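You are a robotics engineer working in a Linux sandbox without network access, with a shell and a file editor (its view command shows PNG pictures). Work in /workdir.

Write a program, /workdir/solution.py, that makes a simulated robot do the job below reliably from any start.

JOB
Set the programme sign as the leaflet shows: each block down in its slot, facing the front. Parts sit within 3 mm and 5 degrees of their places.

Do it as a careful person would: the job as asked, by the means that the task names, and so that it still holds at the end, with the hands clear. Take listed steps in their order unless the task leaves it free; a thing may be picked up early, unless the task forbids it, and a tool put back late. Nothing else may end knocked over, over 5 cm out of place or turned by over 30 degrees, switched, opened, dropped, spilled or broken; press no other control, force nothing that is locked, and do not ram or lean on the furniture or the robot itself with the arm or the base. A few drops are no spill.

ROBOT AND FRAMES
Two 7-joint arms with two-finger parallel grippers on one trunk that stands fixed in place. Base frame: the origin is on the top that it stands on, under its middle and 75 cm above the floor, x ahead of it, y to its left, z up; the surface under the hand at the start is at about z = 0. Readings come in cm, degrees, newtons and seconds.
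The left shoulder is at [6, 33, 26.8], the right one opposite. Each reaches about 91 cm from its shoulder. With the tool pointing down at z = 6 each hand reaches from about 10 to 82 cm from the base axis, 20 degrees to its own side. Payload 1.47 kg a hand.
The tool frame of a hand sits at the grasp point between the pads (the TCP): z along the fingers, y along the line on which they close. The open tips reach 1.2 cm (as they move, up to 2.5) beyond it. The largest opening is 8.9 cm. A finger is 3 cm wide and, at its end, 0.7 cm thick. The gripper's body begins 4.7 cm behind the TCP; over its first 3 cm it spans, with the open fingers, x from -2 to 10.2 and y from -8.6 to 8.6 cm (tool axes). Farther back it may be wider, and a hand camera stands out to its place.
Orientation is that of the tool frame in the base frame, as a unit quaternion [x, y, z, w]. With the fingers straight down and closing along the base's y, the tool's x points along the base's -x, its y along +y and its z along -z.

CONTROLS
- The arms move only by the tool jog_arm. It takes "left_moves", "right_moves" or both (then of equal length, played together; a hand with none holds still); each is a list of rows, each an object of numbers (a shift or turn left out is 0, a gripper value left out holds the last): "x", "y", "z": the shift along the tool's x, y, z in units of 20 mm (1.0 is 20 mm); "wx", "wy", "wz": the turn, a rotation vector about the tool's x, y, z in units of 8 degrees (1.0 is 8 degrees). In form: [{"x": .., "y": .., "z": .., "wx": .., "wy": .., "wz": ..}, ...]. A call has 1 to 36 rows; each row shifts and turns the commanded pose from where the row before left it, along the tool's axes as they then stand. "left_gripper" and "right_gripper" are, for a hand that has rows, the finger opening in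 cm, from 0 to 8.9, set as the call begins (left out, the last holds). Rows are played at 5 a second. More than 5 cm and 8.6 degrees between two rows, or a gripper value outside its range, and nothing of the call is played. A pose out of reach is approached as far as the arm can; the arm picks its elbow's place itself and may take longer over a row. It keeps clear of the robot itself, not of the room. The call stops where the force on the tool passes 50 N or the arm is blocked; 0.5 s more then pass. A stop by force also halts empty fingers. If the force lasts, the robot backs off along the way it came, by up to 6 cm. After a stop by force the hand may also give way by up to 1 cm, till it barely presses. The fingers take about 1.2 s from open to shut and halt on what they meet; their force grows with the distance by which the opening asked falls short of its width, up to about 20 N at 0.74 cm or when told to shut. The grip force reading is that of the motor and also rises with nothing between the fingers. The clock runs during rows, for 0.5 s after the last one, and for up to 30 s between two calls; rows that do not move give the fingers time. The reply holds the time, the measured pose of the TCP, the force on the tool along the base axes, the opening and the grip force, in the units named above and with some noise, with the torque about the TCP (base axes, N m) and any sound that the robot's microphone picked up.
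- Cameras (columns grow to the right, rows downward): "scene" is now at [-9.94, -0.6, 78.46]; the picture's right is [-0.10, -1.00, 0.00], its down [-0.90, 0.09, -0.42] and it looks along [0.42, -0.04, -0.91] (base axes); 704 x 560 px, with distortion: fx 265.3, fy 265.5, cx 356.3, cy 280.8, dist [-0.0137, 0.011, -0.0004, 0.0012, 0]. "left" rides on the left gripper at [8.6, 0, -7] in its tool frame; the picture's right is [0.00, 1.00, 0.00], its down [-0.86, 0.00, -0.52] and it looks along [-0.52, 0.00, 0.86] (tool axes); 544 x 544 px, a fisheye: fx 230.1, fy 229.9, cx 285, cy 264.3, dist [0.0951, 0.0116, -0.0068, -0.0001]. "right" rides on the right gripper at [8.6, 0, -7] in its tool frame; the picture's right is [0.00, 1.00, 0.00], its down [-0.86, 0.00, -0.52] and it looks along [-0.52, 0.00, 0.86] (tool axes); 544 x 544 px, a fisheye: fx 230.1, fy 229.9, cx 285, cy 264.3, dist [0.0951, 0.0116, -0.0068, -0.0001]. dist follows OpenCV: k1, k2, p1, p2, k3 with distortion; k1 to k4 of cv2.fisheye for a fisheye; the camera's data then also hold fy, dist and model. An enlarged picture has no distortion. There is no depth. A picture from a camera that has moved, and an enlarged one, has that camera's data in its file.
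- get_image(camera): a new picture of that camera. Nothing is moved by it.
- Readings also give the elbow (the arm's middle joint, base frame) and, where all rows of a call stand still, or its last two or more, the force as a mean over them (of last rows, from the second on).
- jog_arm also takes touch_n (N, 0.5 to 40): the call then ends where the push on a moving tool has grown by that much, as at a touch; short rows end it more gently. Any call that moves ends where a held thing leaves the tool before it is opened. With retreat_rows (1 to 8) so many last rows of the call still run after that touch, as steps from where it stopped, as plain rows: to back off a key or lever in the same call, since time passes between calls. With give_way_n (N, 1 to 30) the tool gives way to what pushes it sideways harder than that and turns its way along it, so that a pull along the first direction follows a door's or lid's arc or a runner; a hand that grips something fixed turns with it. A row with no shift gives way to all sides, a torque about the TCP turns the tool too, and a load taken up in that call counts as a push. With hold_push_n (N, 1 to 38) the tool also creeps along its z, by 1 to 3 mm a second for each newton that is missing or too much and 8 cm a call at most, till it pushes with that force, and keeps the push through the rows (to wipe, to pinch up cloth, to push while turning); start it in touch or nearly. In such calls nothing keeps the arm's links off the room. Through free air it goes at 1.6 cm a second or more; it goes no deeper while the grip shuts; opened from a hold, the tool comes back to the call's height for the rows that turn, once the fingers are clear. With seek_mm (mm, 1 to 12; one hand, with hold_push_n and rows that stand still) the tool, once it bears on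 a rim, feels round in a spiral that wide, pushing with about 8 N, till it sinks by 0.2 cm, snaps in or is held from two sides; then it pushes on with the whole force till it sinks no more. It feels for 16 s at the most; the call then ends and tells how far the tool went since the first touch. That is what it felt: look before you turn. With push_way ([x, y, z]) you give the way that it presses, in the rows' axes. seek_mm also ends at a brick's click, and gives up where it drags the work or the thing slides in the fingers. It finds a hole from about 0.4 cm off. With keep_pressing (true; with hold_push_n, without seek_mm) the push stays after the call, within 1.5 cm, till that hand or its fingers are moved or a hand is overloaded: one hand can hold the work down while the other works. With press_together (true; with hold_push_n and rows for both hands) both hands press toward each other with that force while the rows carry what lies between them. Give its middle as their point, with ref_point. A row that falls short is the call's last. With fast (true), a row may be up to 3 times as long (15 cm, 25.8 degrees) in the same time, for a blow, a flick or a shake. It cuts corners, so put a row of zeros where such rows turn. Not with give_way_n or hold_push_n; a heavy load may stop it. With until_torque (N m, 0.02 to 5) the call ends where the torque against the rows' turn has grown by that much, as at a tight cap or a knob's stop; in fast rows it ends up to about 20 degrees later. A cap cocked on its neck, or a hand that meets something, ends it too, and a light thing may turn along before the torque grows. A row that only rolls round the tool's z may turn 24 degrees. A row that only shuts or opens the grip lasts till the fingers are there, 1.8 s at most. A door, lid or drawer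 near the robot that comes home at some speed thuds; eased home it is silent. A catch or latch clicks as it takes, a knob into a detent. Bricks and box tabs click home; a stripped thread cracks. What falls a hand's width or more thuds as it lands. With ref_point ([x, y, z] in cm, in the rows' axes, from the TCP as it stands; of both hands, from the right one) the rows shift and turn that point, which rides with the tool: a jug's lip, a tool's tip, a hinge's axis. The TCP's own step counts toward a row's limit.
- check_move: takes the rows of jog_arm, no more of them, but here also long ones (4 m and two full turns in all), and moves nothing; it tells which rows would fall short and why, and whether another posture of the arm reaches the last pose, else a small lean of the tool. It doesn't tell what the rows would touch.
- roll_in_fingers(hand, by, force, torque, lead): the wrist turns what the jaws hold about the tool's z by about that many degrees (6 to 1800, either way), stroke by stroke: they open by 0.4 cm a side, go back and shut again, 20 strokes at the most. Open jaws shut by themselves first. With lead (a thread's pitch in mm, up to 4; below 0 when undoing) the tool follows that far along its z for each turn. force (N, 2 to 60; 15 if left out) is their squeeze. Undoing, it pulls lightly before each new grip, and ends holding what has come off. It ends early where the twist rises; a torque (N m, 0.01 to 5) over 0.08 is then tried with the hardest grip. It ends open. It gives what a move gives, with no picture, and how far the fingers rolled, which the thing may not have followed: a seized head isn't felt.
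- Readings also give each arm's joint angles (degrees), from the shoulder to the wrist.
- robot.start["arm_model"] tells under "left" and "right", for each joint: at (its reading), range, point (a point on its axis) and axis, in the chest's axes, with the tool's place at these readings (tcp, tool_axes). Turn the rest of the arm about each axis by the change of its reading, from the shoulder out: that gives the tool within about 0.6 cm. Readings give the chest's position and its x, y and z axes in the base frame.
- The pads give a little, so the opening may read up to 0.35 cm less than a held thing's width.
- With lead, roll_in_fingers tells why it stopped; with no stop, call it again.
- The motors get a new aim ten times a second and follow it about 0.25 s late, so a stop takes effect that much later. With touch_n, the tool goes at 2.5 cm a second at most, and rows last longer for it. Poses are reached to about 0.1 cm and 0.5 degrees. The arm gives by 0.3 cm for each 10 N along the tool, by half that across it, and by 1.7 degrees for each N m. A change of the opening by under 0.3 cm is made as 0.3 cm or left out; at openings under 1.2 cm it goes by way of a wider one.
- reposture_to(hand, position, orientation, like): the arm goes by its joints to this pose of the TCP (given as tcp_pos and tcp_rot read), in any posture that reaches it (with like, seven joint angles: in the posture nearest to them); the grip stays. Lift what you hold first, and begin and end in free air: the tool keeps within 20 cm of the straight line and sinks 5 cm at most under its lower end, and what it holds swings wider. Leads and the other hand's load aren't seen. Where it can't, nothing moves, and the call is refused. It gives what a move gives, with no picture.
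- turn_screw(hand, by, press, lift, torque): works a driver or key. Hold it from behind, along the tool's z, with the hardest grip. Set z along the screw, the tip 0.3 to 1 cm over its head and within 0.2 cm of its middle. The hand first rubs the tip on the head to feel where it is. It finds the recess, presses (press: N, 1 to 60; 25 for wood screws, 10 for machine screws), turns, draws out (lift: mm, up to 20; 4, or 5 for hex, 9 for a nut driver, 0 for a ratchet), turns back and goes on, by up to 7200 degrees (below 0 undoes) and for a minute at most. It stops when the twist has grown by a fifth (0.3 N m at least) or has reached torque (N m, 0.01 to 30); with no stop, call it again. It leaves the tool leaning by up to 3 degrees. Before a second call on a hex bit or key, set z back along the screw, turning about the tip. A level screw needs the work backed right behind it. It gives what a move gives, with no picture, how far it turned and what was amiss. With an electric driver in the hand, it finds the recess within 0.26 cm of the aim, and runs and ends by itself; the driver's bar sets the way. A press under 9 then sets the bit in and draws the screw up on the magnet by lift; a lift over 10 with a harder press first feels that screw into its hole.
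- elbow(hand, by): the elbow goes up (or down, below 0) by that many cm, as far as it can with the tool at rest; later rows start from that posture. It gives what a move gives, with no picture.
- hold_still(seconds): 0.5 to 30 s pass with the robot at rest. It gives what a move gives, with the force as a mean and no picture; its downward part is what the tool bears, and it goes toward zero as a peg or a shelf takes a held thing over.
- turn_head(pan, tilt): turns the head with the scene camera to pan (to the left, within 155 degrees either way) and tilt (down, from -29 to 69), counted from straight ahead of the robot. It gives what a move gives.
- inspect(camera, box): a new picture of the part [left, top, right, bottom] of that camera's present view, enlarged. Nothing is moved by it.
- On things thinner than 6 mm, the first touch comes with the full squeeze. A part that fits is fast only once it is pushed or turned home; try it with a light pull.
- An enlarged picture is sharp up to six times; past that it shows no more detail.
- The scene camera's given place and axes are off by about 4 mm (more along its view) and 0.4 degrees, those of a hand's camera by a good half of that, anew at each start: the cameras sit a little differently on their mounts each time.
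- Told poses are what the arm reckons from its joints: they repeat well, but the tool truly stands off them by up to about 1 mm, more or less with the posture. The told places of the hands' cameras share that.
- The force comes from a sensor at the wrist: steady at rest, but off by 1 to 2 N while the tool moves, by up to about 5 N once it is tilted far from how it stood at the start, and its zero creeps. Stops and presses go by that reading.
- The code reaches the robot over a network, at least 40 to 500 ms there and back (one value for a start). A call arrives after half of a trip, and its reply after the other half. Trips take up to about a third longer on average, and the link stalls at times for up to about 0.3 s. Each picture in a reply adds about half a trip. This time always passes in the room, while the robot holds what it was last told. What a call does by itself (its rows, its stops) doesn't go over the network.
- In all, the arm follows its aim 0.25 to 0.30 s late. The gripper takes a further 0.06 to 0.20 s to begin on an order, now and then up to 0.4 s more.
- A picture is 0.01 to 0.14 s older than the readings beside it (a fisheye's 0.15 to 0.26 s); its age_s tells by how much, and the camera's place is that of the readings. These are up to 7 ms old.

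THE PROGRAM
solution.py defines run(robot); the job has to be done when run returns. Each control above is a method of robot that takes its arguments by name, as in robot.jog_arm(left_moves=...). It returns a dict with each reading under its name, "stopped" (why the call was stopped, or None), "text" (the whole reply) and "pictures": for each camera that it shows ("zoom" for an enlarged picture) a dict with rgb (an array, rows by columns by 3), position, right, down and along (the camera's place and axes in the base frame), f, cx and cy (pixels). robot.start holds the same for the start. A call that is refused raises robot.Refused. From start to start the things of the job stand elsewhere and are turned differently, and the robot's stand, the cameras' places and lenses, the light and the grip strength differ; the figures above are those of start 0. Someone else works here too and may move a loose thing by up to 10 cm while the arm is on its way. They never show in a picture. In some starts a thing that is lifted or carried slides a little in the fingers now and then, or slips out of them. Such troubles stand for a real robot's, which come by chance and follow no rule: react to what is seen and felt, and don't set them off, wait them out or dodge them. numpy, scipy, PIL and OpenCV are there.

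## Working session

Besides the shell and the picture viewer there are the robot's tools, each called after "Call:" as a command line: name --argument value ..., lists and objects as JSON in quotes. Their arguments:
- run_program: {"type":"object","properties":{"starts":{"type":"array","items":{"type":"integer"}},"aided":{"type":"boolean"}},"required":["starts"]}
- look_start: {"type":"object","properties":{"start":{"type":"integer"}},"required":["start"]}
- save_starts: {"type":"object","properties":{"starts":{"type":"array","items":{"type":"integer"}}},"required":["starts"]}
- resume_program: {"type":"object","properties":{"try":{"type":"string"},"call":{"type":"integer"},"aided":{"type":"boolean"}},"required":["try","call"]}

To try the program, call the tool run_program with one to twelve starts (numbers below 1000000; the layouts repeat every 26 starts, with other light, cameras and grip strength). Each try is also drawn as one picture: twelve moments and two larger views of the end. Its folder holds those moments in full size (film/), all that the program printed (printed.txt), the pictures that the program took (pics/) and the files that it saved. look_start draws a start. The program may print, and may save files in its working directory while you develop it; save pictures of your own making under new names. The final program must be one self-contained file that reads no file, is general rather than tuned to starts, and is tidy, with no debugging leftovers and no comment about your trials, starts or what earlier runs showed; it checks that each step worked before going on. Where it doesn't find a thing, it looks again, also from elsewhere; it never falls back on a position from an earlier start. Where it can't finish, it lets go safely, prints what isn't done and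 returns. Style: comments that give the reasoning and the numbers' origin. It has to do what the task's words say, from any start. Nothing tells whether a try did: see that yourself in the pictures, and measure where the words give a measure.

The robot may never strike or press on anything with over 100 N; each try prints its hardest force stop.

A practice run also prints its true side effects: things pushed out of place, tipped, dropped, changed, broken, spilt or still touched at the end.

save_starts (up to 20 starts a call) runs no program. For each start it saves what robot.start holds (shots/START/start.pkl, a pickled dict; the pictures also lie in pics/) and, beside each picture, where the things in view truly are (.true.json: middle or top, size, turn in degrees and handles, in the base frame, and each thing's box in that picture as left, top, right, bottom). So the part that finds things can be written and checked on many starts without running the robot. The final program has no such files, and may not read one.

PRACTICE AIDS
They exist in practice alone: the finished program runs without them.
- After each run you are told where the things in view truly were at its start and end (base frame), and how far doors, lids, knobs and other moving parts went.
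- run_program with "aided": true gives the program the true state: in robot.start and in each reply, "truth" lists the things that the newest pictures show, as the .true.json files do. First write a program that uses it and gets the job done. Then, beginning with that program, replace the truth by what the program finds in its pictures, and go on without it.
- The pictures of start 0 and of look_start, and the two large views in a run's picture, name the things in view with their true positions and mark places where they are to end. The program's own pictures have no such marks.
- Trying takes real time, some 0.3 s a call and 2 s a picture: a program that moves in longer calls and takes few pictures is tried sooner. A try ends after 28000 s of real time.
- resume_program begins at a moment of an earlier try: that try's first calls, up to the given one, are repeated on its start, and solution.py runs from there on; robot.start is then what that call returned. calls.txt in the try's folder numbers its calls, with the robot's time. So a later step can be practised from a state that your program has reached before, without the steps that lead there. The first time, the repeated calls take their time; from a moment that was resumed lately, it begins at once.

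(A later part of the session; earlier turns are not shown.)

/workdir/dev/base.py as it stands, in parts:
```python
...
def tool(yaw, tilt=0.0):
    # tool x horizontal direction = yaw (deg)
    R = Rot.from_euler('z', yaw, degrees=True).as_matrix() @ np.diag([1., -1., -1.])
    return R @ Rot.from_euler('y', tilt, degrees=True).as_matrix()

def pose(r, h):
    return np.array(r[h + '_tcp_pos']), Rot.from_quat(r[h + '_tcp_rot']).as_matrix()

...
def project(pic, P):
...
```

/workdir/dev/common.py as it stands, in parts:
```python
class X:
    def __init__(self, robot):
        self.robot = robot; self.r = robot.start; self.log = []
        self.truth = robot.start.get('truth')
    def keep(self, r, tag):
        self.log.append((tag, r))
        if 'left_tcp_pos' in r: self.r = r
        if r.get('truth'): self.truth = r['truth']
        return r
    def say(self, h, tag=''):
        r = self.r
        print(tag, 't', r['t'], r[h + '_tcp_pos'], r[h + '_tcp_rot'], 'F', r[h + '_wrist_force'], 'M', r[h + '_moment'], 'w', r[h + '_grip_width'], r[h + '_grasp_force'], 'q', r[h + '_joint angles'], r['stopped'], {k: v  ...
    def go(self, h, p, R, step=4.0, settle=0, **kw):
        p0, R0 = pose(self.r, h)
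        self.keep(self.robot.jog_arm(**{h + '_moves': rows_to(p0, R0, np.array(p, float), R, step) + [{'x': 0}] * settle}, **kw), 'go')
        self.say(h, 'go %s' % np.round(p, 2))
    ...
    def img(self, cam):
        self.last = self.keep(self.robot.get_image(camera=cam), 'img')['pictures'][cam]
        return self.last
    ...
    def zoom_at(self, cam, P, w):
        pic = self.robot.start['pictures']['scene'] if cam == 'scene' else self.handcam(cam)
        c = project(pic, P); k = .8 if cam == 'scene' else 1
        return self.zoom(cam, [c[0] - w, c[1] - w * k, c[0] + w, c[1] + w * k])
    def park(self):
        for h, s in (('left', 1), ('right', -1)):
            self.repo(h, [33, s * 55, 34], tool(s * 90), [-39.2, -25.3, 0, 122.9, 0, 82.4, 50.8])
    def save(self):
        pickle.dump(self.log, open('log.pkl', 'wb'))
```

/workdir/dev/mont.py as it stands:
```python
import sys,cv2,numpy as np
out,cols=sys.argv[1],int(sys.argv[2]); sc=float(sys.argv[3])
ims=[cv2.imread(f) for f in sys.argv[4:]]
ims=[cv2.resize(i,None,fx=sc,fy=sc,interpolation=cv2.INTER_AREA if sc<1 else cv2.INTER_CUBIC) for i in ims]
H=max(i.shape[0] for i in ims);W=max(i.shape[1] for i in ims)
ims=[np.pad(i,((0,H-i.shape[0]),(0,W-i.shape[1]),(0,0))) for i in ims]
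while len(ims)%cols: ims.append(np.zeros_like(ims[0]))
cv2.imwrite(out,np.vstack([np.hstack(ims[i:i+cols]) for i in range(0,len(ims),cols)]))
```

View /workdir/dev/a.png

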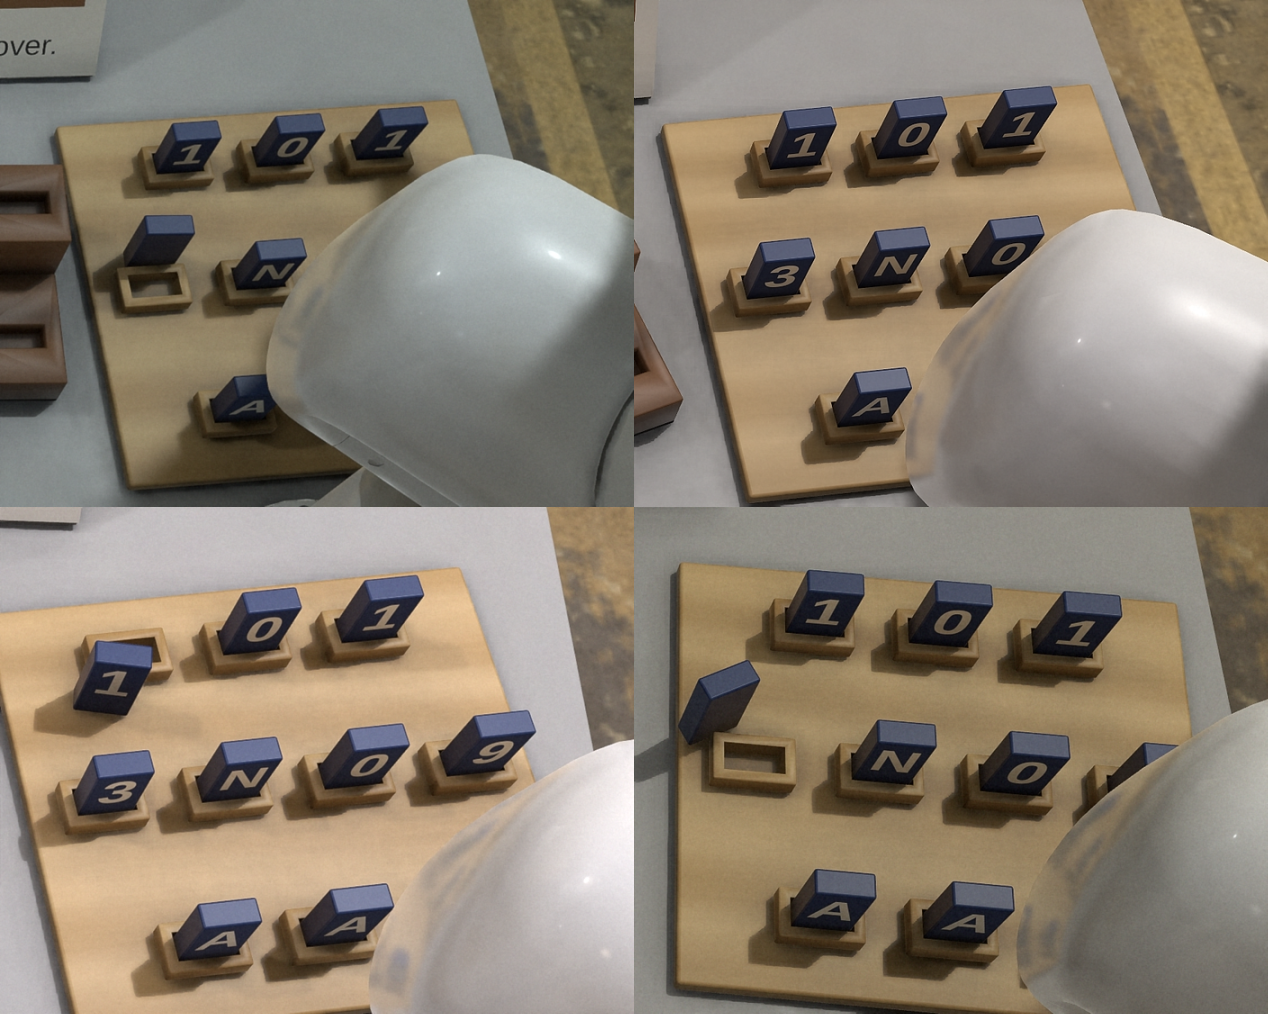

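View /workdir/dev/b.png

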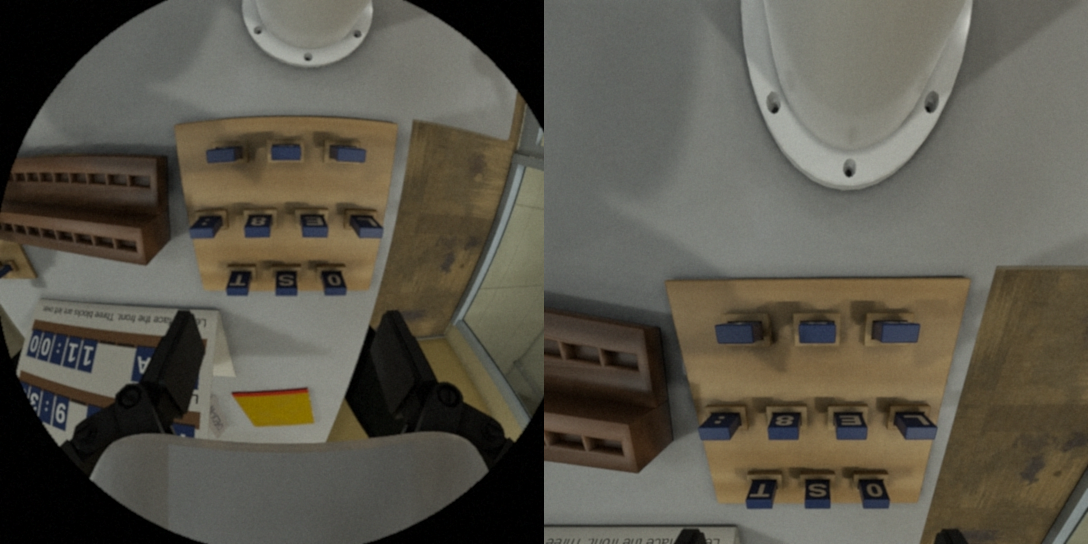

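```bash
cd /workdir; cat dev/base.py dev/common.py > solution.py; cat >> solution.py <<'E'

def run(robot):
    x = X(robot)
    x.park()
    S = x.truth[0]; c = np.array(S['centre']); c[2] = 0
    for h in ('left',):
        for d, yaw in (([0, 0, 22], 0), ([4, 0, 20], 90), ([4, 0, 20], 160), ([0, -6, 14], 81), ([0, 6, 14], 0), ([0, 6, 14], -99), ([0, 0, 22], -170)):
            x.go(h, [x.r[h + '_tcp_pos'][0], x.r[h + '_tcp_pos'][1], max(22, x.r[h + '_tcp_pos'][2])], pose(x.r, h)[1])
            x.go(h, c + [d[0], d[1], 22], tool(yaw))
            x.go(h, c + d, tool(yaw), settle=3)
            x.img(h)
            x.zoom_at(h, c + [0, 0, 5], 130)
    x.save()
E
```

```text
(no output)
```

Call:
run_program --starts '[1]' --aided true

```text
start 1: the program ran to its end; ended at 51 s after 37 calls; force stops 0; side effects: none; picture: runs/007_start1/film.png
truly, at the start (base frame, cm): stepped sign stand middle [23.5, 0.6, 3.4], turned -99.0 degrees; letter t block middle [20.9, 25.1, 3.2], turned -90.0 degrees; letter a block middle [20.2, -30.2, 3.2], turned -88.0 degrees; letter l block middle [28.3, 39.6, 3.2], turned -90.0 degrees; letter k block middle [20.9, 36.7, 3.2], turned -90.0 degrees; letter s block middle [35.9, 31.0, 3.2], turned -90.0 degrees; number nine block middle [28.0, -38.7, 3.2], turned -88.0 degrees; colon block middle [20.4, -36.0, 3.2], turned -88.0 degrees; number three block middle [27.4, -21.3, 3.2], turned -88.0 degrees; number zero block middle [35.2, -29.7, 3.2], turned -88.0 degrees; letter t block middle [35.9, 25.2, 3.2], turned -90.0 degrees; letter e block middle [28.4, 33.8, 3.2], turned -90.0 degrees; letter a block middle [20.0, -24.4, 3.2], turned -88.0 degrees; number one block middle [35.0, -23.9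, 3.2], turned -88.0 degrees; number one block middle [35.4, -35.5, 3.2], turned -88.0 degrees; colon block middle [28.4, 22.2, 3.2], turned -90.0 degrees
truly, at the end (base frame, cm): stepped sign stand middle [23.5, 0.6, 3.4], turned -99.0 degrees; letter t block middle [20.9, 25.1, 3.2], turned -90.0 degrees; letter a block middle [20.2, -30.2, 3.2], turned -88.0 degrees; letter l block middle [28.3, 39.6, 3.2], turned -90.0 degrees; letter k block middle [20.9, 36.7, 3.2], turned -90.0 degrees; letter s block middle [35.9, 31.0, 3.2], turned -90.0 degrees; number nine block middle [28.0, -38.7, 3.2], turned -88.0 degrees; colon block middle [20.4, -36.0, 3.2], turned -88.0 degrees; number three block middle [27.4, -21.3, 3.2], turned -88.0 degrees; number zero block middle [35.2, -29.7, 3.2], turned -88.0 degrees; letter t block middle [35.9, 25.2, 3.2], turned -90.0 degrees; letter e block middle [28.4, 33.8, 3.2], turned -90.0 degrees; letter a block middle [20.0, -24.4, 3.2], turned -88.0 degrees; number one block middle [35.0, -23.9, 3.2], turned -88.0 degrees; number one block middle [35.4, -35.5, 3.2], turned -88.0 degrees; colon block middle [28.4, 22.2, 3.2], turned -90.0 degrees
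27.6 [27.5, 0.62, 22.05] [0.173, 0.985, 0.002, 0.001] F [0.6, 0.0, -0.1] M [0.0, 0.09, 0.0] w 8.88 0.0 q [-30.9, -58.2, 65.9, 129.3, 50.9, 86.2, 174.2] None {}
go [23.5 -5.4 22. ] t 30.3 [23.41, -5.4, 22.05] [0.763, 0.646, -0.002, -0.001] F [0.3, 0.3, -0.4] M [-0.04, 0.06, 0.0] w 8.88 0.1 q [-21.2, -41.7, 71.8, 124.6, 41.0, 75.5, 113.3] None {}
go [23.5 -5.4 14. ] t 32.1 [23.51, -5.35, 13.99] [0.759, 0.651, 0.002, 0.0] F [0.3, -0.3, -0.1] M [0.03, 0.03, 0.01] w 8.88 0.0 q [-26.2, -42.5, 83.7, 131.4, 47.9, 64.4, 110.9] None {'left_mean force': [0.39, -0.44, -0.42], 'right_mean force': [0.06, -0.28, 0.24]}
go [23.51 -5.35 22.  ] t 33.8 [23.6, -5.32, 21.99] [0.759, 0.651, 0.002, 0.001] F [0.6, 0.2, -0.2] M [-0.03, 0.09, 0.0] w 8.88 0.0 q [-21.3, -41.9, 72.0, 124.7, 40.9, 75.1, 113.9] None {}
go [23.5  6.6 22. ] t 36.6 [23.53, 6.57, 21.91] [1.0, -0.002, -0.003, 0.0] F [0.2, -0.1, -0.1] M [0.02, 0.02, 0.0] w 8.88 0.1 q [7.9, -40.4, 41.2, 144.6, 27.1, 70.6, 31.7] None {}
go [23.5  6.6 14. ] t 38.3 [23.44, 6.54, 14.02] [1.0, 0.003, 0.0, 0.002] F [0.2, 0.1, -0.1] M [-0.02, 0.03, 0.01] w 8.88 0.1 q [6.6, -34.5, 49.7, 153.3, 32.0, 55.0, 31.6] None {'left_mean force': [0.57, -0.38, -0.53], 'right_mean force': [0.07, -0.19, 0.27]}
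go [23.44  6.54 22.  ] t 39.7 [23.48, 6.55, 22.04] [1.0, 0.003, 0.002, 0.002] F [0.1, 0.1, -0.3] M [-0.01, 0.01, -0.01] w 8.88 0.1 q [8.1, -41.2, 41.1, 144.9, 27.5, 70.4, 32.1] None {}
go [23.5  6.6 22. ] t 43.0 [23.52, 6.59, 22.04] [-0.649, 0.761, 0.002, 0.0] F [0.7, -0.1, -0.6] M [0.01, 0.09, -0.01] w 8.88 0.1 q [30.1, -32.5, 23.2, 145.5, 13.5, 65.7, -54.8] None {}
go [23.5  6.6 14. ] t 44.9 [23.44, 6.57, 13.98] [-0.649, 0.761, -0.002, 0.0] F [0.5, -0.1, -0.1] M [0.02, 0.08, 0.01] w 8.88 0.0 q [30.5, -25.5, 26.5, 154.7, 14.7, 49.2, -54.1] None {'left_mean force': [0.64, -0.26, -0.38], 'right_mean force': [0.11, -0.28, 0.24]}
go [23.44  6.57 22.  ] t 46.5 [23.46, 6.53, 21.97] [-0.65, 0.76, -0.002, 0.0] F [0.3, 0.1, -0.3] M [-0.01, 0.05, 0.0] w 8.88 0.1 q [29.4, -33.1, 24.0, 145.9, 14.1, 65.3, -55.1] None {}
go [23.5  0.6 22. ] t 49.1 [23.55, 0.61, 22.01] [-0.085, 0.996, 0.002, 0.0] F [0.4, 0.7, 0.4] M [-0.09, 0.05, 0.0] w 8.88 0.0 q [43.0, -19.8, 17.1, 137.2, 6.4, 62.0, -114.2] None {}
go [23.5  0.6 22. ] t 50.5 [23.5, 0.57, 21.98] [-0.089, 0.996, 0.002, 0.0] F [0.2, 0.2, 0.0] M [-0.03, 0.04, 0.01] w 8.88 0.0 q [42.9, -19.8, 17.3, 137.3, 6.4, 61.9, -113.6] None {'left_mean force': [0.33, 0.19, -0.07], 'right_mean force': [0.1, -0.3, 0.34]}
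```

```bash
cd /workdir; python3 dev/mont.py dev/a.png 3 0.9 $(ls runs/007_start1/pics/*zoom.png | sed -n '1p;2p;4p;5p;6p') $(ls runs/007_start1/pics/*left.png | sed -n '5p'); head -12 runs/007_start1/printed.txt | cut -c1-200
```

```text
repo t 4.6 [32.95, 55.02, 34.01] [0.708, 0.706, 0.001, 0.002] F [0.3, 0.2, 0.0] M [-0.02, 0.03, -0.01] w 8.88 0.1 q [-38.7, -25.3, -0.5, 122.9, 0.0, 82.4, 50.7] None {}
repo t 9.4 [33.03, -55.0, 34.01] [0.707, -0.707, 0.0, -0.001] F [-0.1, 0.0, 0.0] M [-0.01, -0.01, 0.01] w 8.88 0.1 q [-39.1, -25.3, 0.0, 122.9, 0.1, 82.3, 50.8] None {}
go [32.97 55.01 34.01] t 10.3 [32.97, 55.0, 34.01] [0.709, 0.705, 0.0, 0.001] F [0.4, 0.1, 0.0] M [-0.01, 0.05, 0.0] w 8.88 0.0 q [-38.6, -25.3, -0.5, 122.9, -0.1, 82.4, 50.6] None {'left_mean force':
go [23.5  0.6 22. ] t 14.0 [23.78, 0.48, 22.01] [1.0, 0.005, -0.003, -0.001] F [0.1, 0.0, 0.0] M [0.0, 0.02, 0.01] w 8.88 0.0 q [1.3, -31.9, 52.5, 135.5, 27.1, 67.9, 38.7] None {}
go [23.5  0.6 22. ] t 15.4 [23.53, 0.62, 22.0] [1.0, 0.0, 0.002, -0.002] F [0.7, -0.2, -0.2] M [0.03, 0.11, 0.0] w 8.88 0.0 q [2.0, -32.8, 52.2, 136.1, 27.2, 67.9, 38.4] None {'left_mean force': [0.48
go [23.53  0.62 22.  ] t 16.7 [23.53, 0.62, 22.0] [1.0, 0.0, 0.002, -0.002] F [0.5, -0.1, -0.1] M [0.02, 0.08, 0.0] w 8.88 0.1 q [2.0, -32.8, 52.2, 136.1, 27.2, 67.9, 38.4] None {'left_mean force': [0
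go [27.5  0.6 22. ] t 19.7 [27.52, 0.61, 21.94] [0.708, 0.706, 0.001, 0.001] F [0.4, 0.0, 0.0] M [0.0, 0.05, 0.0] w 8.88 0.1 q [-21.6, -43.5, 64.6, 131.2, 39.9, 75.0, 112.9] None {}
go [27.5  0.6 20. ] t 21.2 [27.49, 0.61, 20.04] [0.709, 0.705, -0.002, -0.001] F [0.0, -0.2, -0.2] M [0.03, 0.01, 0.0] w 8.88 0.0 q [-22.2, -42.7, 67.0, 133.1, 41.2, 72.2, 112.4] None {'left_mean forc
go [27.49  0.61 22.  ] t 22.4 [27.48, 0.63, 22.02] [0.709, 0.705, -0.002, -0.001] F [0.9, 0.3, 0.3] M [-0.04, 0.13, 0.0] w 8.88 0.1 q [-21.5, -42.9, 64.4, 131.1, 39.7, 75.1, 112.9] None {}
go [27.5  0.6 22. ] t 24.9 [27.5, 0.61, 22.03] [0.171, 0.985, -0.002, 0.002] F [0.0, 0.0, -0.1] M [-0.01, 0.0, 0.0] w 8.88 0.0 q [-31.0, -58.5, 65.7, 129.5, 51.4, 86.3, 174.0] None {}
go [27.5  0.6 20. ] t 26.4 [27.46, 0.65, 19.97] [0.173, 0.985, 0.002, 0.0] F [0.3, 0.2, -0.2] M [-0.02, 0.04, 0.0] w 8.88 0.1 q [-31.0, -58.9, 68.3, 131.4, 53.0, 84.0, 173.5] None {'left_mean force': 
go [27.46  0.65 22.  ] t 27.6 [27.5, 0.62, 22.05] [0.173, 0.985, 0.002, 0.001] F [0.6, 0.0, -0.1] M [0.0, 0.09, 0.0] w 8.88 0.0 q [-30.9, -58.2, 65.9, 129.3, 50.9, 86.2, 174.2] None {}
```

View /workdir/dev/a.png

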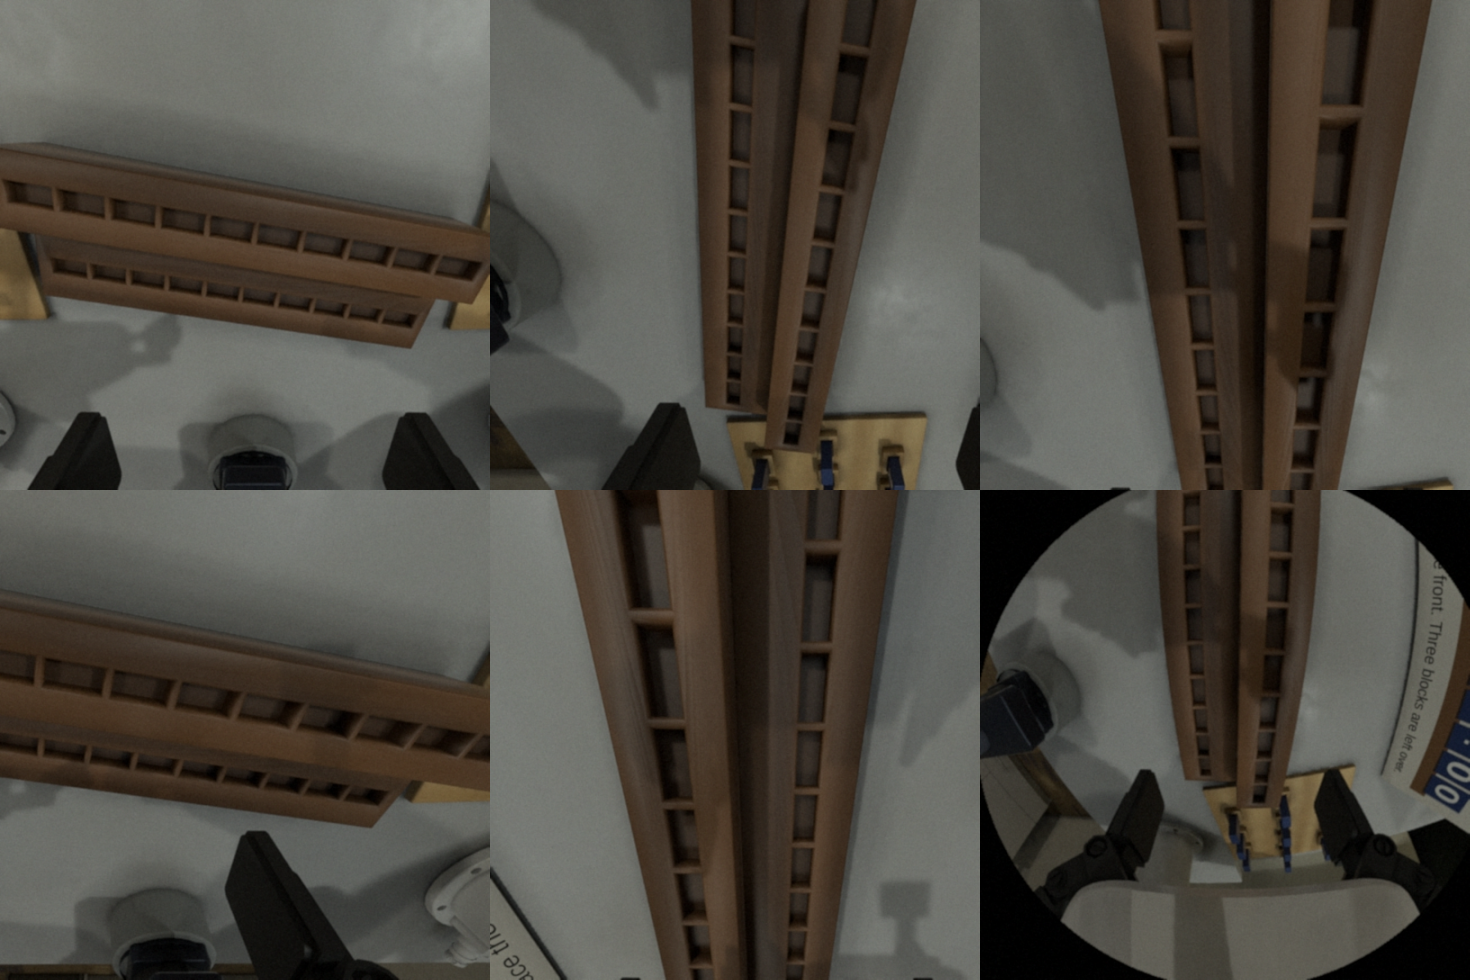

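```bash
cd /workdir; cat > dev/t2.py <<'E'
import sys; sys.path.insert(0,'dev')
from base import *
log=pickle.load(open('runs/007_start1/log.pkl','rb'))
Z=[r['pictures']['zoom'] for t,r in log if t=='zoom']
log2=pickle.load(open('runs/005_start1/log.pkl','rb'))
Z.append([r['pictures']['zoom'] for t,r in log2 if t=='zoom'][1])
a=np.radians(-99); u=np.array([np.cos(a),np.sin(a),0]); v=np.array([-np.sin(a),np.cos(a),0]); c=np.array([23.5,.6,0])
def rect(pic,z,v0,v1,s=40):
    U,V=np.meshgrid(np.arange(-17,17,1/s),np.arange(v1,v0,-1/s))
    P=c+U[...,None]*u+V[...,None]*v+[0,0,z]
    m=project(pic,P).astype(np.float32)
    im=cv2.remap(pic['rgb'],m[...,0],m[...,1],cv2.INTER_CUBIC)[:,:,::-1]
    im=np.clip(im*2.0,0,255).astype(np.uint8).copy()
    for k in range(int(np.ceil(v0)),int(v1)+1):
        y=int((v1-k)*s); cv2.line(im,(0,y),(30,y),(0,255,0),1); cv2.putText(im,str(k),(32,y+4),0,.4,(0,255,0))
    for k in range(-16,17):
        xx=int((k+17)*s); cv2.line(im,(xx,0),(xx,10),(0,255,0),1); cv2.putText(im,str(k),(xx-5,22),0,.35,(0,255,0))
    return im
out=[rect(Z[i],6.8,0,6.2) for i in (0,6,7)]+[rect(Z[i],2.8,-6.2,-1) for i in (0,6,7)]
cv2.imwrite('dev/a.png',np.vstack(out))
E
python3 dev/t2.py
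```

```text
(no output)
```

View /workdir/dev/a.png

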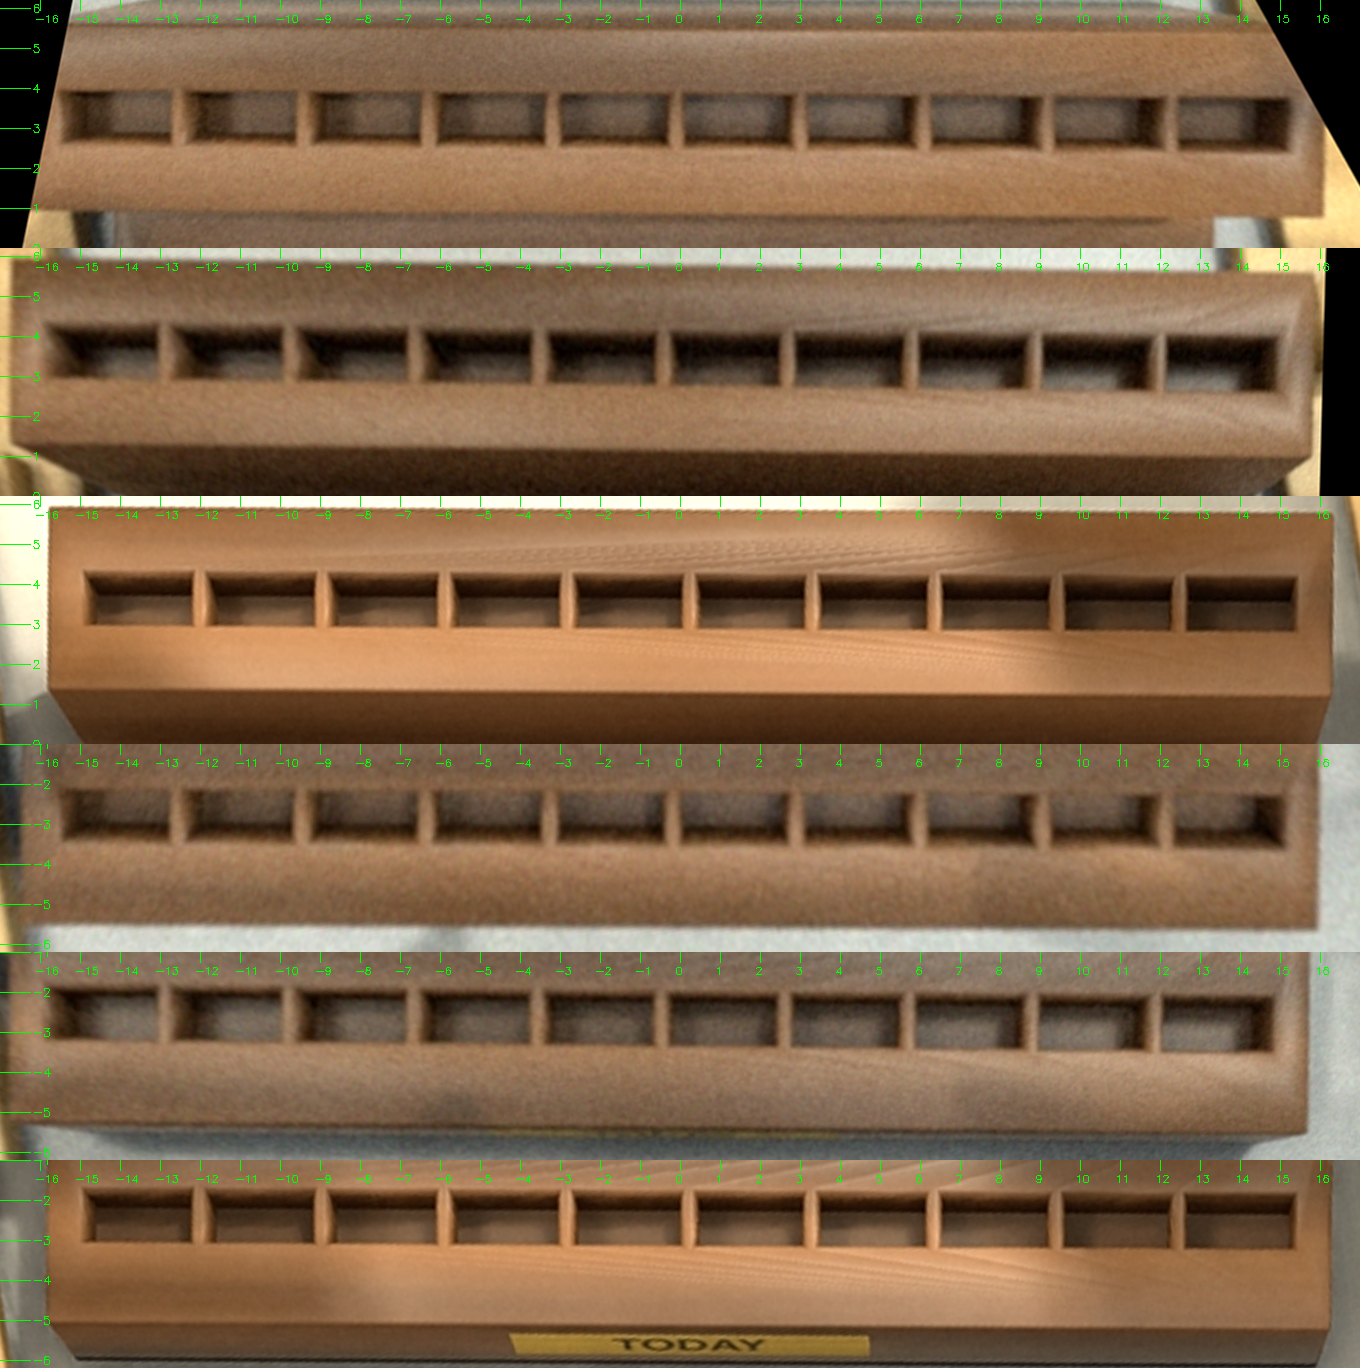

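```bash
cd /workdir; cat > dev/t3.py <<'E'
import sys; sys.path.insert(0,'dev')
from base import *
from scipy.optimize import least_squares
from scipy.ndimage import gaussian_filter1d
np.set_printoptions(precision=3,suppress=True,linewidth=150)
log=pickle.load(open('runs/007_start1/log.pkl','rb'))
Z=[r['pictures']['zoom'] for t,r in log if t=='zoom']
F=[r['pictures']['left'] for t,r in log if t=='img']
def segs(g):
    h1,pitch,w,d,v1,v2,vf,L,W=g; h2=6.8
    S=[]
    for v,z in ((v1,h1),(v2,h2)):
        for i in range(10):
            u=(i-4.5)*pitch
            for s in (-1,1):
                S.append(([u-w*.35,v+s*d/2,z],[u+w*.35,v+s*d/2,z],[0,s,0],1))
                S.append(([u+s*w/2,v-d*.3,z],[u+s*w/2,v+d*.3,z],[s,0,0],1))
            for vv,s in (((-W,-1),) if z==h1 else ((vf,-1),(W,1))):
                S.append(([u-1,vv,z],[u+1,vv,z],[0,s,0],0))
        for s in (-1,1):
            S.append(([s*L,v-1.5,z],[s*L,v+1.5,z],[s,0,0],0))
    return [np.array([s[k] for s in S],float) for k in range(4)]
def world(p,P):
    return P@Rot.from_euler('z',p[2],degrees=True).as_matrix().T+[p[0],p[1],0]
def corr(pic,e,dv=np.zeros(3)):
    M=np.array([pic['right'],pic['down'],pic['along']]); q=dict(pic)
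    q['position']=pic['position']+e[:3]@M+dv
    q['right'],q['down'],q['along']=Rot.from_rotvec(np.radians(e[3:])).as_matrix()@M
    return q
def measure(pic,A,B,O,pol,w):
    C=pic['position']; n=np.cross(A-C,B-C); n/=np.linalg.norm(n,axis=1)[:,None]
    n*=np.sign((n*O).sum(1))[:,None]
    o=np.linspace(-w,w,41); s=np.linspace(0,1,12)
    P=A[:,None,None]+s[None,:,None,None]*(B-A)[:,None,None]+o[None,None,:,None]*n[:,None,None]
    px=project(pic,P).astype(np.float32)
    im=np.log(pic['rgb'].astype(np.float32)+8)
    ok=((px>2)&(px<541)).all((1,2,3))
    if pic.get('model')=='fisheye': ok&=(np.hypot(px[...,0]-285,px[...,1]-264)<265).all((1,2))
    v=cv2.remap(im,px[...,0].reshape(-1,41),px[...,1].reshape(-1,41),cv2.INTER_LINEAR).reshape(len(A),12,41,3).mean(1)
    v=np.exp(v)
    g=gaussian_filter1d(v,0.03/(o[1]-o[0]),axis=1,order=1)/(o[1]-o[0])/v.mean((1,2))[:,None,None]
    sc=np.where(pol[:,None]>0,g[...,0],np.linalg.norm(g,axis=2))
    k=np.clip(sc.argmax(1),1,39); i=np.arange(len(A))
    a,b,c=sc[i,k-1],sc[i,k],sc[i,k+1]
    ok&=(b>=a)&(b>=c)&(b>1.5)
    off=o[k]+(o[1]-o[0])*0.5*(a-c)/(a-2*b+c-1e-9)
    Mid=(A+B)/2
    # hidden by upper step
    ray=Mid+off[:,None]*n-C
    M=np.array([pic['right'],pic['down'],pic['along']])
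    return ok,ray@M.T,b
g=np.array([2.8,3.05,2.75,1.35,-2.8,3.25,1.0,16,5.5]); p=np.array([23.5,.6,-99.]); e=np.zeros(6)
for pics in (Z,F,Z+F):
  dv=np.zeros((7,3))
  for w in (.5,.35,.25,.2,.2):
    obs=[]
    A,B,O,pol=segs(g)
    for j,pic in enumerate(pics):
        q=corr(pic,e,dv[j%7]); obs.append(measure(q,world(p,A),world(p,B),world([0,0,p[2]],O),pol,w))
    def res(x):
        gg,pp,ee,d=x[:9],x[9:12],x[12:18],x[18:].reshape(7,3); A,B,O,pol=segs(gg); A,B=world(pp,A),world(pp,B); r=[]
        for j,(pic,(ok,ray,b)) in enumerate(zip(pics,obs)):
            q=corr(pic,ee,d[j%7]); C=q['position']; M=np.array([q['right'],q['down'],q['along']])
            n=np.cross(A-C,B-C); n/=np.linalg.norm(n,axis=1)[:,None]
            r.append(((ray@M)*n).sum(1)[ok])
        return np.concatenate(r+[d.ravel()*.3])
    s=least_squares(res,np.r_[g,p,e,dv.ravel()],loss='cauchy',f_scale=.03 if w<.3 else .1)
    g,p,e,dv=s.x[:9],s.x[9:12],s.x[12:18],s.x[18:].reshape(7,3)
  print(len(s.fun),np.median(abs(s.fun)),g,p,e); print(dv.T)
E
time python3 dev/t3.py
```

```text
673 0.016593360732466422 [ 2.759  3.037  2.676  1.287 -2.771  3.207  0.936 15.936  5.492] [ 23.591   0.902 -98.791] [-0.232 -0.211  0.342  0.125 -0.328  0.609]
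[[ 0.014 -0.008  0.004  0.034  0.009 -0.013 -0.044]
 [-0.007 -0.02  -0.097 -0.006  0.041  0.017  0.033]
 [-0.037  0.025  0.03   0.038  0.003 -0.005 -0.079]]
713 0.018335861648560936 [ 2.787  3.033  2.657  1.292 -2.759  3.198  0.932 15.954  5.49 ] [ 23.599   0.898 -98.919] [-0.208 -0.209  0.355  0.231 -0.334  0.526]
[[ 0.006 -0.002  0.005  0.032 -0.009  0.009 -0.046]
 [-0.004 -0.03  -0.092  0.024  0.018  0.003  0.046]
 [-0.007  0.043  0.036  0.047 -0.021 -0.037 -0.069]]
1363 0.022895576347790936 [ 2.773  3.037  2.665  1.29  -2.762  3.208  0.929 15.945  5.486] [ 23.587   0.9   -98.937] [-0.21  -0.206  0.35   0.158 -0.277  0.491]
[[ 0.012 -0.01   0.004  0.029  0.008 -0.004 -0.043]
 [-0.007 -0.026 -0.096  0.008  0.025  0.017  0.039]
 [-0.02   0.028  0.037  0.055 -0.003 -0.033 -0.09 ]]
real	0m4.578s
user	0m7.065s
sys	0m0.445s
```

```bash
cd /workdir; sed -i "s/print(tag, 't', r\['t'\].*/print(tag, 't', r['t'], r[h + '_tcp_pos'], np.round(Rot.from_matrix(np.diag([1,-1,-1]).T @ pose(r,h)[1]).as_euler('xyz', degrees=True), 1), 'F', r.get(h + '_mean force', r[h + '_wrist_force']), 'M', r[h + '_moment'], 'w', r[h + '_grip_width'], r[h + '_grasp_force'], r['stopped'], {k: v for k, v in r.items() if k not in self.robot.start and 'allow' not in k and 'mean' not in k}, file=self.out)/; s/self.r = robot.start; self.log = \[\]/self.r = robot.start; self.log = []; self.out = open('out.txt', 'w', buffering=1)/" dev/common.py
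cat dev/base.py dev/common.py > solution.py; cat >> solution.py <<'E'

def run(robot):
    x = X(robot)
    x.park()
    h = 'left'
    a = np.radians(-98.94); u = np.array([np.cos(a), np.sin(a), 0]); v = np.array([-np.sin(a), np.cos(a), 0]); c = np.array([23.59, .9, 0])
    x.go(h, [33, 30, 22], tool(90), left_gripper=3.0)
    for b, slot, row, err in (([35.9, 25.2], 0, 0, [0, 0]), ([28.4, 33.8], 1, 0, [0, 0.15]), ([35.9, 31.0], 4, 1, [0.15, 0]), ([28.3, 39.6], 2, 1, [0.25, 0.25])):
        b = np.array(b + [0])
        x.go(h, b + [0, 0, 16], tool(90))
        x.go(h, b + [0, 0, 9.5], tool(90), settle=2)
        x.img(h); x.zoom_at(h, b + [0, 0, 3.5], 60)
        x.go(h, b + [0, 0, 5.5], tool(90), step=1.5, settle=2)
        x.go(h, b + [0, 0, 5.5], tool(90), settle=5, left_gripper=0)
        x.zoom_at(h, b + [0, 0, 3.5], 80)
        x.go(h, b + [0, 0, 17], tool(90), step=2, settle=2)
        p = c + (slot - 4.5) * 3.05 * u + (3.21 if row else -2.77) * v + err[0] * u + err[1] * v
        top = 6.8 if row else 2.8
        R = tool(-98.94 + 180)
        x.go(h, p + [0, 0, 17], R)
        x.go(h, p + [0, 0, top + 4.6 + 1.0], R, settle=2)
        x.go(h, p + [0, 0, top + 4.6 + 0.6], R, settle=2)
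        x.img(h); x.zoom_at(h, p + [0, 0, top + 2], 90)
        x.go(h, p + [0, 0, top + 4.6 - 2], R, step=.3, touch_n=4)
        x.keep(robot.hold_still(seconds=.5), 'hold'); x.say(h, 'hold')
        if x.r[h + '_tcp_pos'][2] > top + 4.2:
            x.keep(robot.jog_arm(left_moves=[{'x': 0}] * 3, hold_push_n=8, seek_mm=4), 'seek'); x.say(h, 'seek')
            print(x.r['text'], file=x.out)
        x.zoom_at(h, p + [0, 0, top + 2], 90)
        p0, R0 = pose(x.r, h)
        x.go(h, p0, R0, settle=4, left_gripper=2.6)
        x.go(h, [p0[0], p0[1], 17], R0, left_gripper=2.6)
        x.img(h)
        print([(t['name'], t['centre'], t['yaw'], t['tilt']) for t in x.truth if np.hypot(*(np.array(t['centre']) - p)[:2]) < 1.5], p, file=x.out)
    x.park()
    x.zoom_at('scene', c + [0, 0, 5], 80)
    x.save()
E
```

```text
(no output)
```

Call:
run_program --starts '[1]' --aided true

```text
start 1: the program ran to its end; ended at 112 s after 84 calls; force stops 0; side effects: none; picture: runs/008_start1/film.png
truly, at the start (base frame, cm): stepped sign stand middle [23.5, 0.6, 3.4], turned -99.0 degrees; letter t block middle [20.9, 25.1, 3.2], turned -90.0 degrees; letter a block middle [20.2, -30.2, 3.2], turned -88.0 degrees; letter l block middle [28.3, 39.6, 3.2], turned -90.0 degrees; letter k block middle [20.9, 36.7, 3.2], turned -90.0 degrees; letter s block middle [35.9, 31.0, 3.2], turned -90.0 degrees; number nine block middle [28.0, -38.7, 3.2], turned -88.0 degrees; colon block middle [20.4, -36.0, 3.2], turned -88.0 degrees; number three block middle [27.4, -21.3, 3.2], turned -88.0 degrees; number zero block middle [35.2, -29.7, 3.2], turned -88.0 degrees; letter t block middle [35.9, 25.2, 3.2], turned -90.0 degrees; letter e block middle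 [28.4, 33.8, 3.2], turned -90.0 degrees; letter a block middle [20.0, -24.4, 3.2], turned -88.0 degrees; number one block middle [35.0, -23.9, 3.2], turned -88.0 degrees; number one block middle [35.4, -35.5, 3.2], turned -88.0 degrees; colon block middle [28.4, 22.2, 3.2], turned -90.0 degrees
truly, at the end (base frame, cm): stepped sign stand middle [23.5, 0.6, 3.4], turned -99.0 degrees; letter t block middle [20.9, 25.1, 3.2], turned -90.0 degrees; letter a block middle [20.2, -30.2, 3.2], turned -88.0 degrees; letter l block middle [27.9, 7.7, 7.9], turned -99.0 degrees; letter s block middle [26.9, 1.6, 7.9], turned -99.0 degrees; number nine block middle [28.0, -38.7, 3.2], turned -88.0 degrees; colon block middle [20.4, -36.0, 3.2], turned -88.0 degrees; number three block middle [27.4, -21.3, 3.2], turned -88.0 degrees; number zero block middle [35.2, -29.7, 3.2], turned -88.0 degrees; letter t block middle [23.0, 14.7, 3.9], turned -99.0 degrees; letter e block middle [22.5, 11.7, 3.9], turned -99.0 degrees; letter a block middle [20.0, -24.4, 3.2], turned -88.0 degrees; number one block middle [35.0, -23.9, 3.2], turned -88.0 degrees; number one block middle [35.4, -35.5, 3.2], turned -88.0 degrees; colon block middle [28.4, 22.2, 3.2], turned -90.0 degrees; number zero block middle [27.8, -32.9, 3.2], turned -88.0 degrees
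```

```bash
cd /workdir; sed -n '4,200p' runs/008_start1/out.txt | grep -v "^left_\|^right_\|^chest\|^head\|^left joints\|^t:" | cut -c1-250 | awk 'NR<14 || /hold|seek|letter|touch|[a-z] [a-z]+ [a-z]+ [a-z]+/'; Z=$(ls runs/008_start1/pics/*zoom.png); python3 dev/mont.py dev/a.png 4 0.7 $(echo "$Z" | sed -n '1,12p')
```

```text
go [35.9 25.2 16. ] t 12.8 [35.89, 25.18, 16.02] [  0.6  -0.2 -90.4] F [0.4, -0.4, 0.1] M [0.05, 0.05, -0.01] w 2.96 0.0 None {}
go [35.9 25.2  9.5] t 14.2 [35.95, 25.24, 9.51] [ -0.5  -0.2 -89.9] F [0.75, -0.35, -0.42] M [0.05, -0.01, 0.0] w 2.96 0.1 None {}
go [35.9 25.2  5.5] t 16.3 [35.98, 25.2, 5.45] [  0.    0.3 -89.9] F [0.51, 0.08, -0.18] M [-0.02, 0.03, 0.0] w 2.96 0.0 None {}
go [35.9 25.2  5.5] t 18.1 [35.87, 25.2, 5.54] [ -0.   -0.2 -89.8] F [0.34, 0.04, 0.18] M [0.0, 0.04, 0.0] w 1.2 28.0 None {}
go [35.9 25.2 17. ] t 20.6 [35.94, 25.22, 16.98] [  0.   -0.2 -90. ] F [0.08, 0.0, -0.18] M [0.02, 0.07, 0.0] w 1.2 27.7 None {}
go [22.99 14.89 17.  ] t 22.3 [22.98, 14.84, 16.94] [  0.2   0.3 -81.5] F [0.3, 0.0, -0.5] M [0.0, 0.04, 0.0] w 1.2 28.4 None {}
go [22.99 14.89  8.4 ] t 23.9 [23.04, 14.9, 8.46] [ -0.1  -0.1 -81. ] F [0.81, -0.26, -0.8] M [0.0, 0.08, 0.01] w 1.2 28.4 None {}
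go [22.99 14.89  8.  ] t 25.2 [22.94, 14.86, 8.0] [ -0.   -0.2 -81. ] F [0.16, 0.07, -0.42] M [0.0, 0.03, 0.01] w 1.2 28.0 None {}
go [22.99 14.89  5.4 ] t 28.1 [23.01, 14.8, 6.24] [ -0.3  -0.3 -80.9] F [0.6, 0.0, 0.7] M [-0.09, 0.02, 0.0] w 1.2 28.3 stopped in row 8 (left hand): the force on the tool changed by as much as was asked; the commanded pose now lies on the row's line
hold t 29.2 [23.02, 14.78, 6.26] [  0.    0.  -80.8] F [1.33, -0.53, -0.1] M [-0.14, -0.08, -0.03] w 1.2 28.0 None {}
go [23.02 14.78  6.26] t 31.4 [23.0, 14.82, 6.23] [  0.    0.  -80.8] F [0.55, -0.14, -0.24] M [-0.04, 0.06, 0.0] w 2.6 0.1 None {}
go [23.02 14.78 17.  ] t 32.7 [23.03, 14.86, 17.07] [ -0.2  -0.1 -80.9] F [0.3, 0.3, -0.3] M [-0.05, 0.05, 0.0] w 2.6 0.1 None {}
[('letter t block', [23.0, 14.7, 3.9], -99.0, 0)] [22.98651705 14.88872165  0.        ]
go [22.66 11.85  5.4 ] t 49.1 [22.73, 11.77, 7.24] [  0.3   0.1 -80.8] F [-0.3, -0.6, 0.5] M [-0.04, 0.06, 0.01] w 1.2 27.8 stopped in row 5 (left hand): the force on the tool changed by as much as was asked; the commanded pose now lies on the row's 
hold t 50.3 [22.73, 11.82, 7.28] [ -0.3   0.  -81.2] F [0.01, -1.25, 0.5] M [-0.14, 0.08, -0.01] w 1.2 27.7 None {}
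seek t 55.8 [22.53, 11.69, 6.17] [ -0.2   0.4 -81.2] F [-1.99, -0.87, 6.33] M [-0.04, 0.08, 0.0] w 1.2 27.7 stopped in row 3 (left hand): it sank and bears again, or is held from two sides; the commanded pose is now the measured one {'the left tool w
the left tool went since the first touch: [-0.18, -0.12, -1.1]
stopped in row 3 (left hand): it sank and bears again, or is held from two sides; the commanded pose is now the measured one
[('letter e block', [22.5, 11.7, 3.9], -99.0, 0)] [22.66072456 11.8524642   0.        ]
go [26.97  1.76  9.4 ] t 77.2 [26.95, 1.71, 10.11] [  0.1  -0.1 -80.8] F [0.3, 0.1, 0.6] M [-0.03, 0.08, 0.0] w 1.2 27.5 stopped in row 9 (left hand): the force on the tool changed by as much as was asked; the commanded pose now lies on the row's lin
hold t 78.3 [26.95, 1.71, 10.11] [ -0.   -0.2 -80.8] F [0.33, 0.08, 0.38] M [0.0, 0.07, 0.0] w 1.2 27.1 None {}
[('letter s block', [26.9, 1.6, 7.9], -99.0, 0)] [26.97467879  1.75946173  0.        ]
go [28.15  7.65  9.4 ] t 99.1 [28.19, 7.66, 11.35] [  0.2  -0.3 -81.1] F [0.0, 0.1, 0.2] M [-0.02, 0.09, 0.0] w 1.2 28.1 stopped in row 4 (left hand): the force on the tool changed by as much as was asked; the commanded pose now lies on the row's lin
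hold t 100.2 [28.19, 7.66, 11.35] [  0.2  -0.3 -81.1] F [0.04, 0.04, -0.04] M [-0.02, 0.08, 0.0] w 1.2 28.1 None {}
seek t 104.3 [28.01, 7.71, 10.18] [  1.1   0.1 -80.7] F [-2.09, 1.1, 5.52] M [-0.03, 0.04, 0.0] w 1.2 28.0 stopped in row 3 (left hand): it sank and bears again, or is held from two sides; the commanded pose is now the measured one {'the left tool we
the left tool went since the first touch: [-0.19, 0.03, -1.16]
stopped in row 3 (left hand): it sank and bears again, or is held from two sides; the commanded pose is now the measured one
[('letter l block', [27.9, 7.7, 7.9], -99.0, 0)] [28.15404214  7.64772142  0.        ]
```

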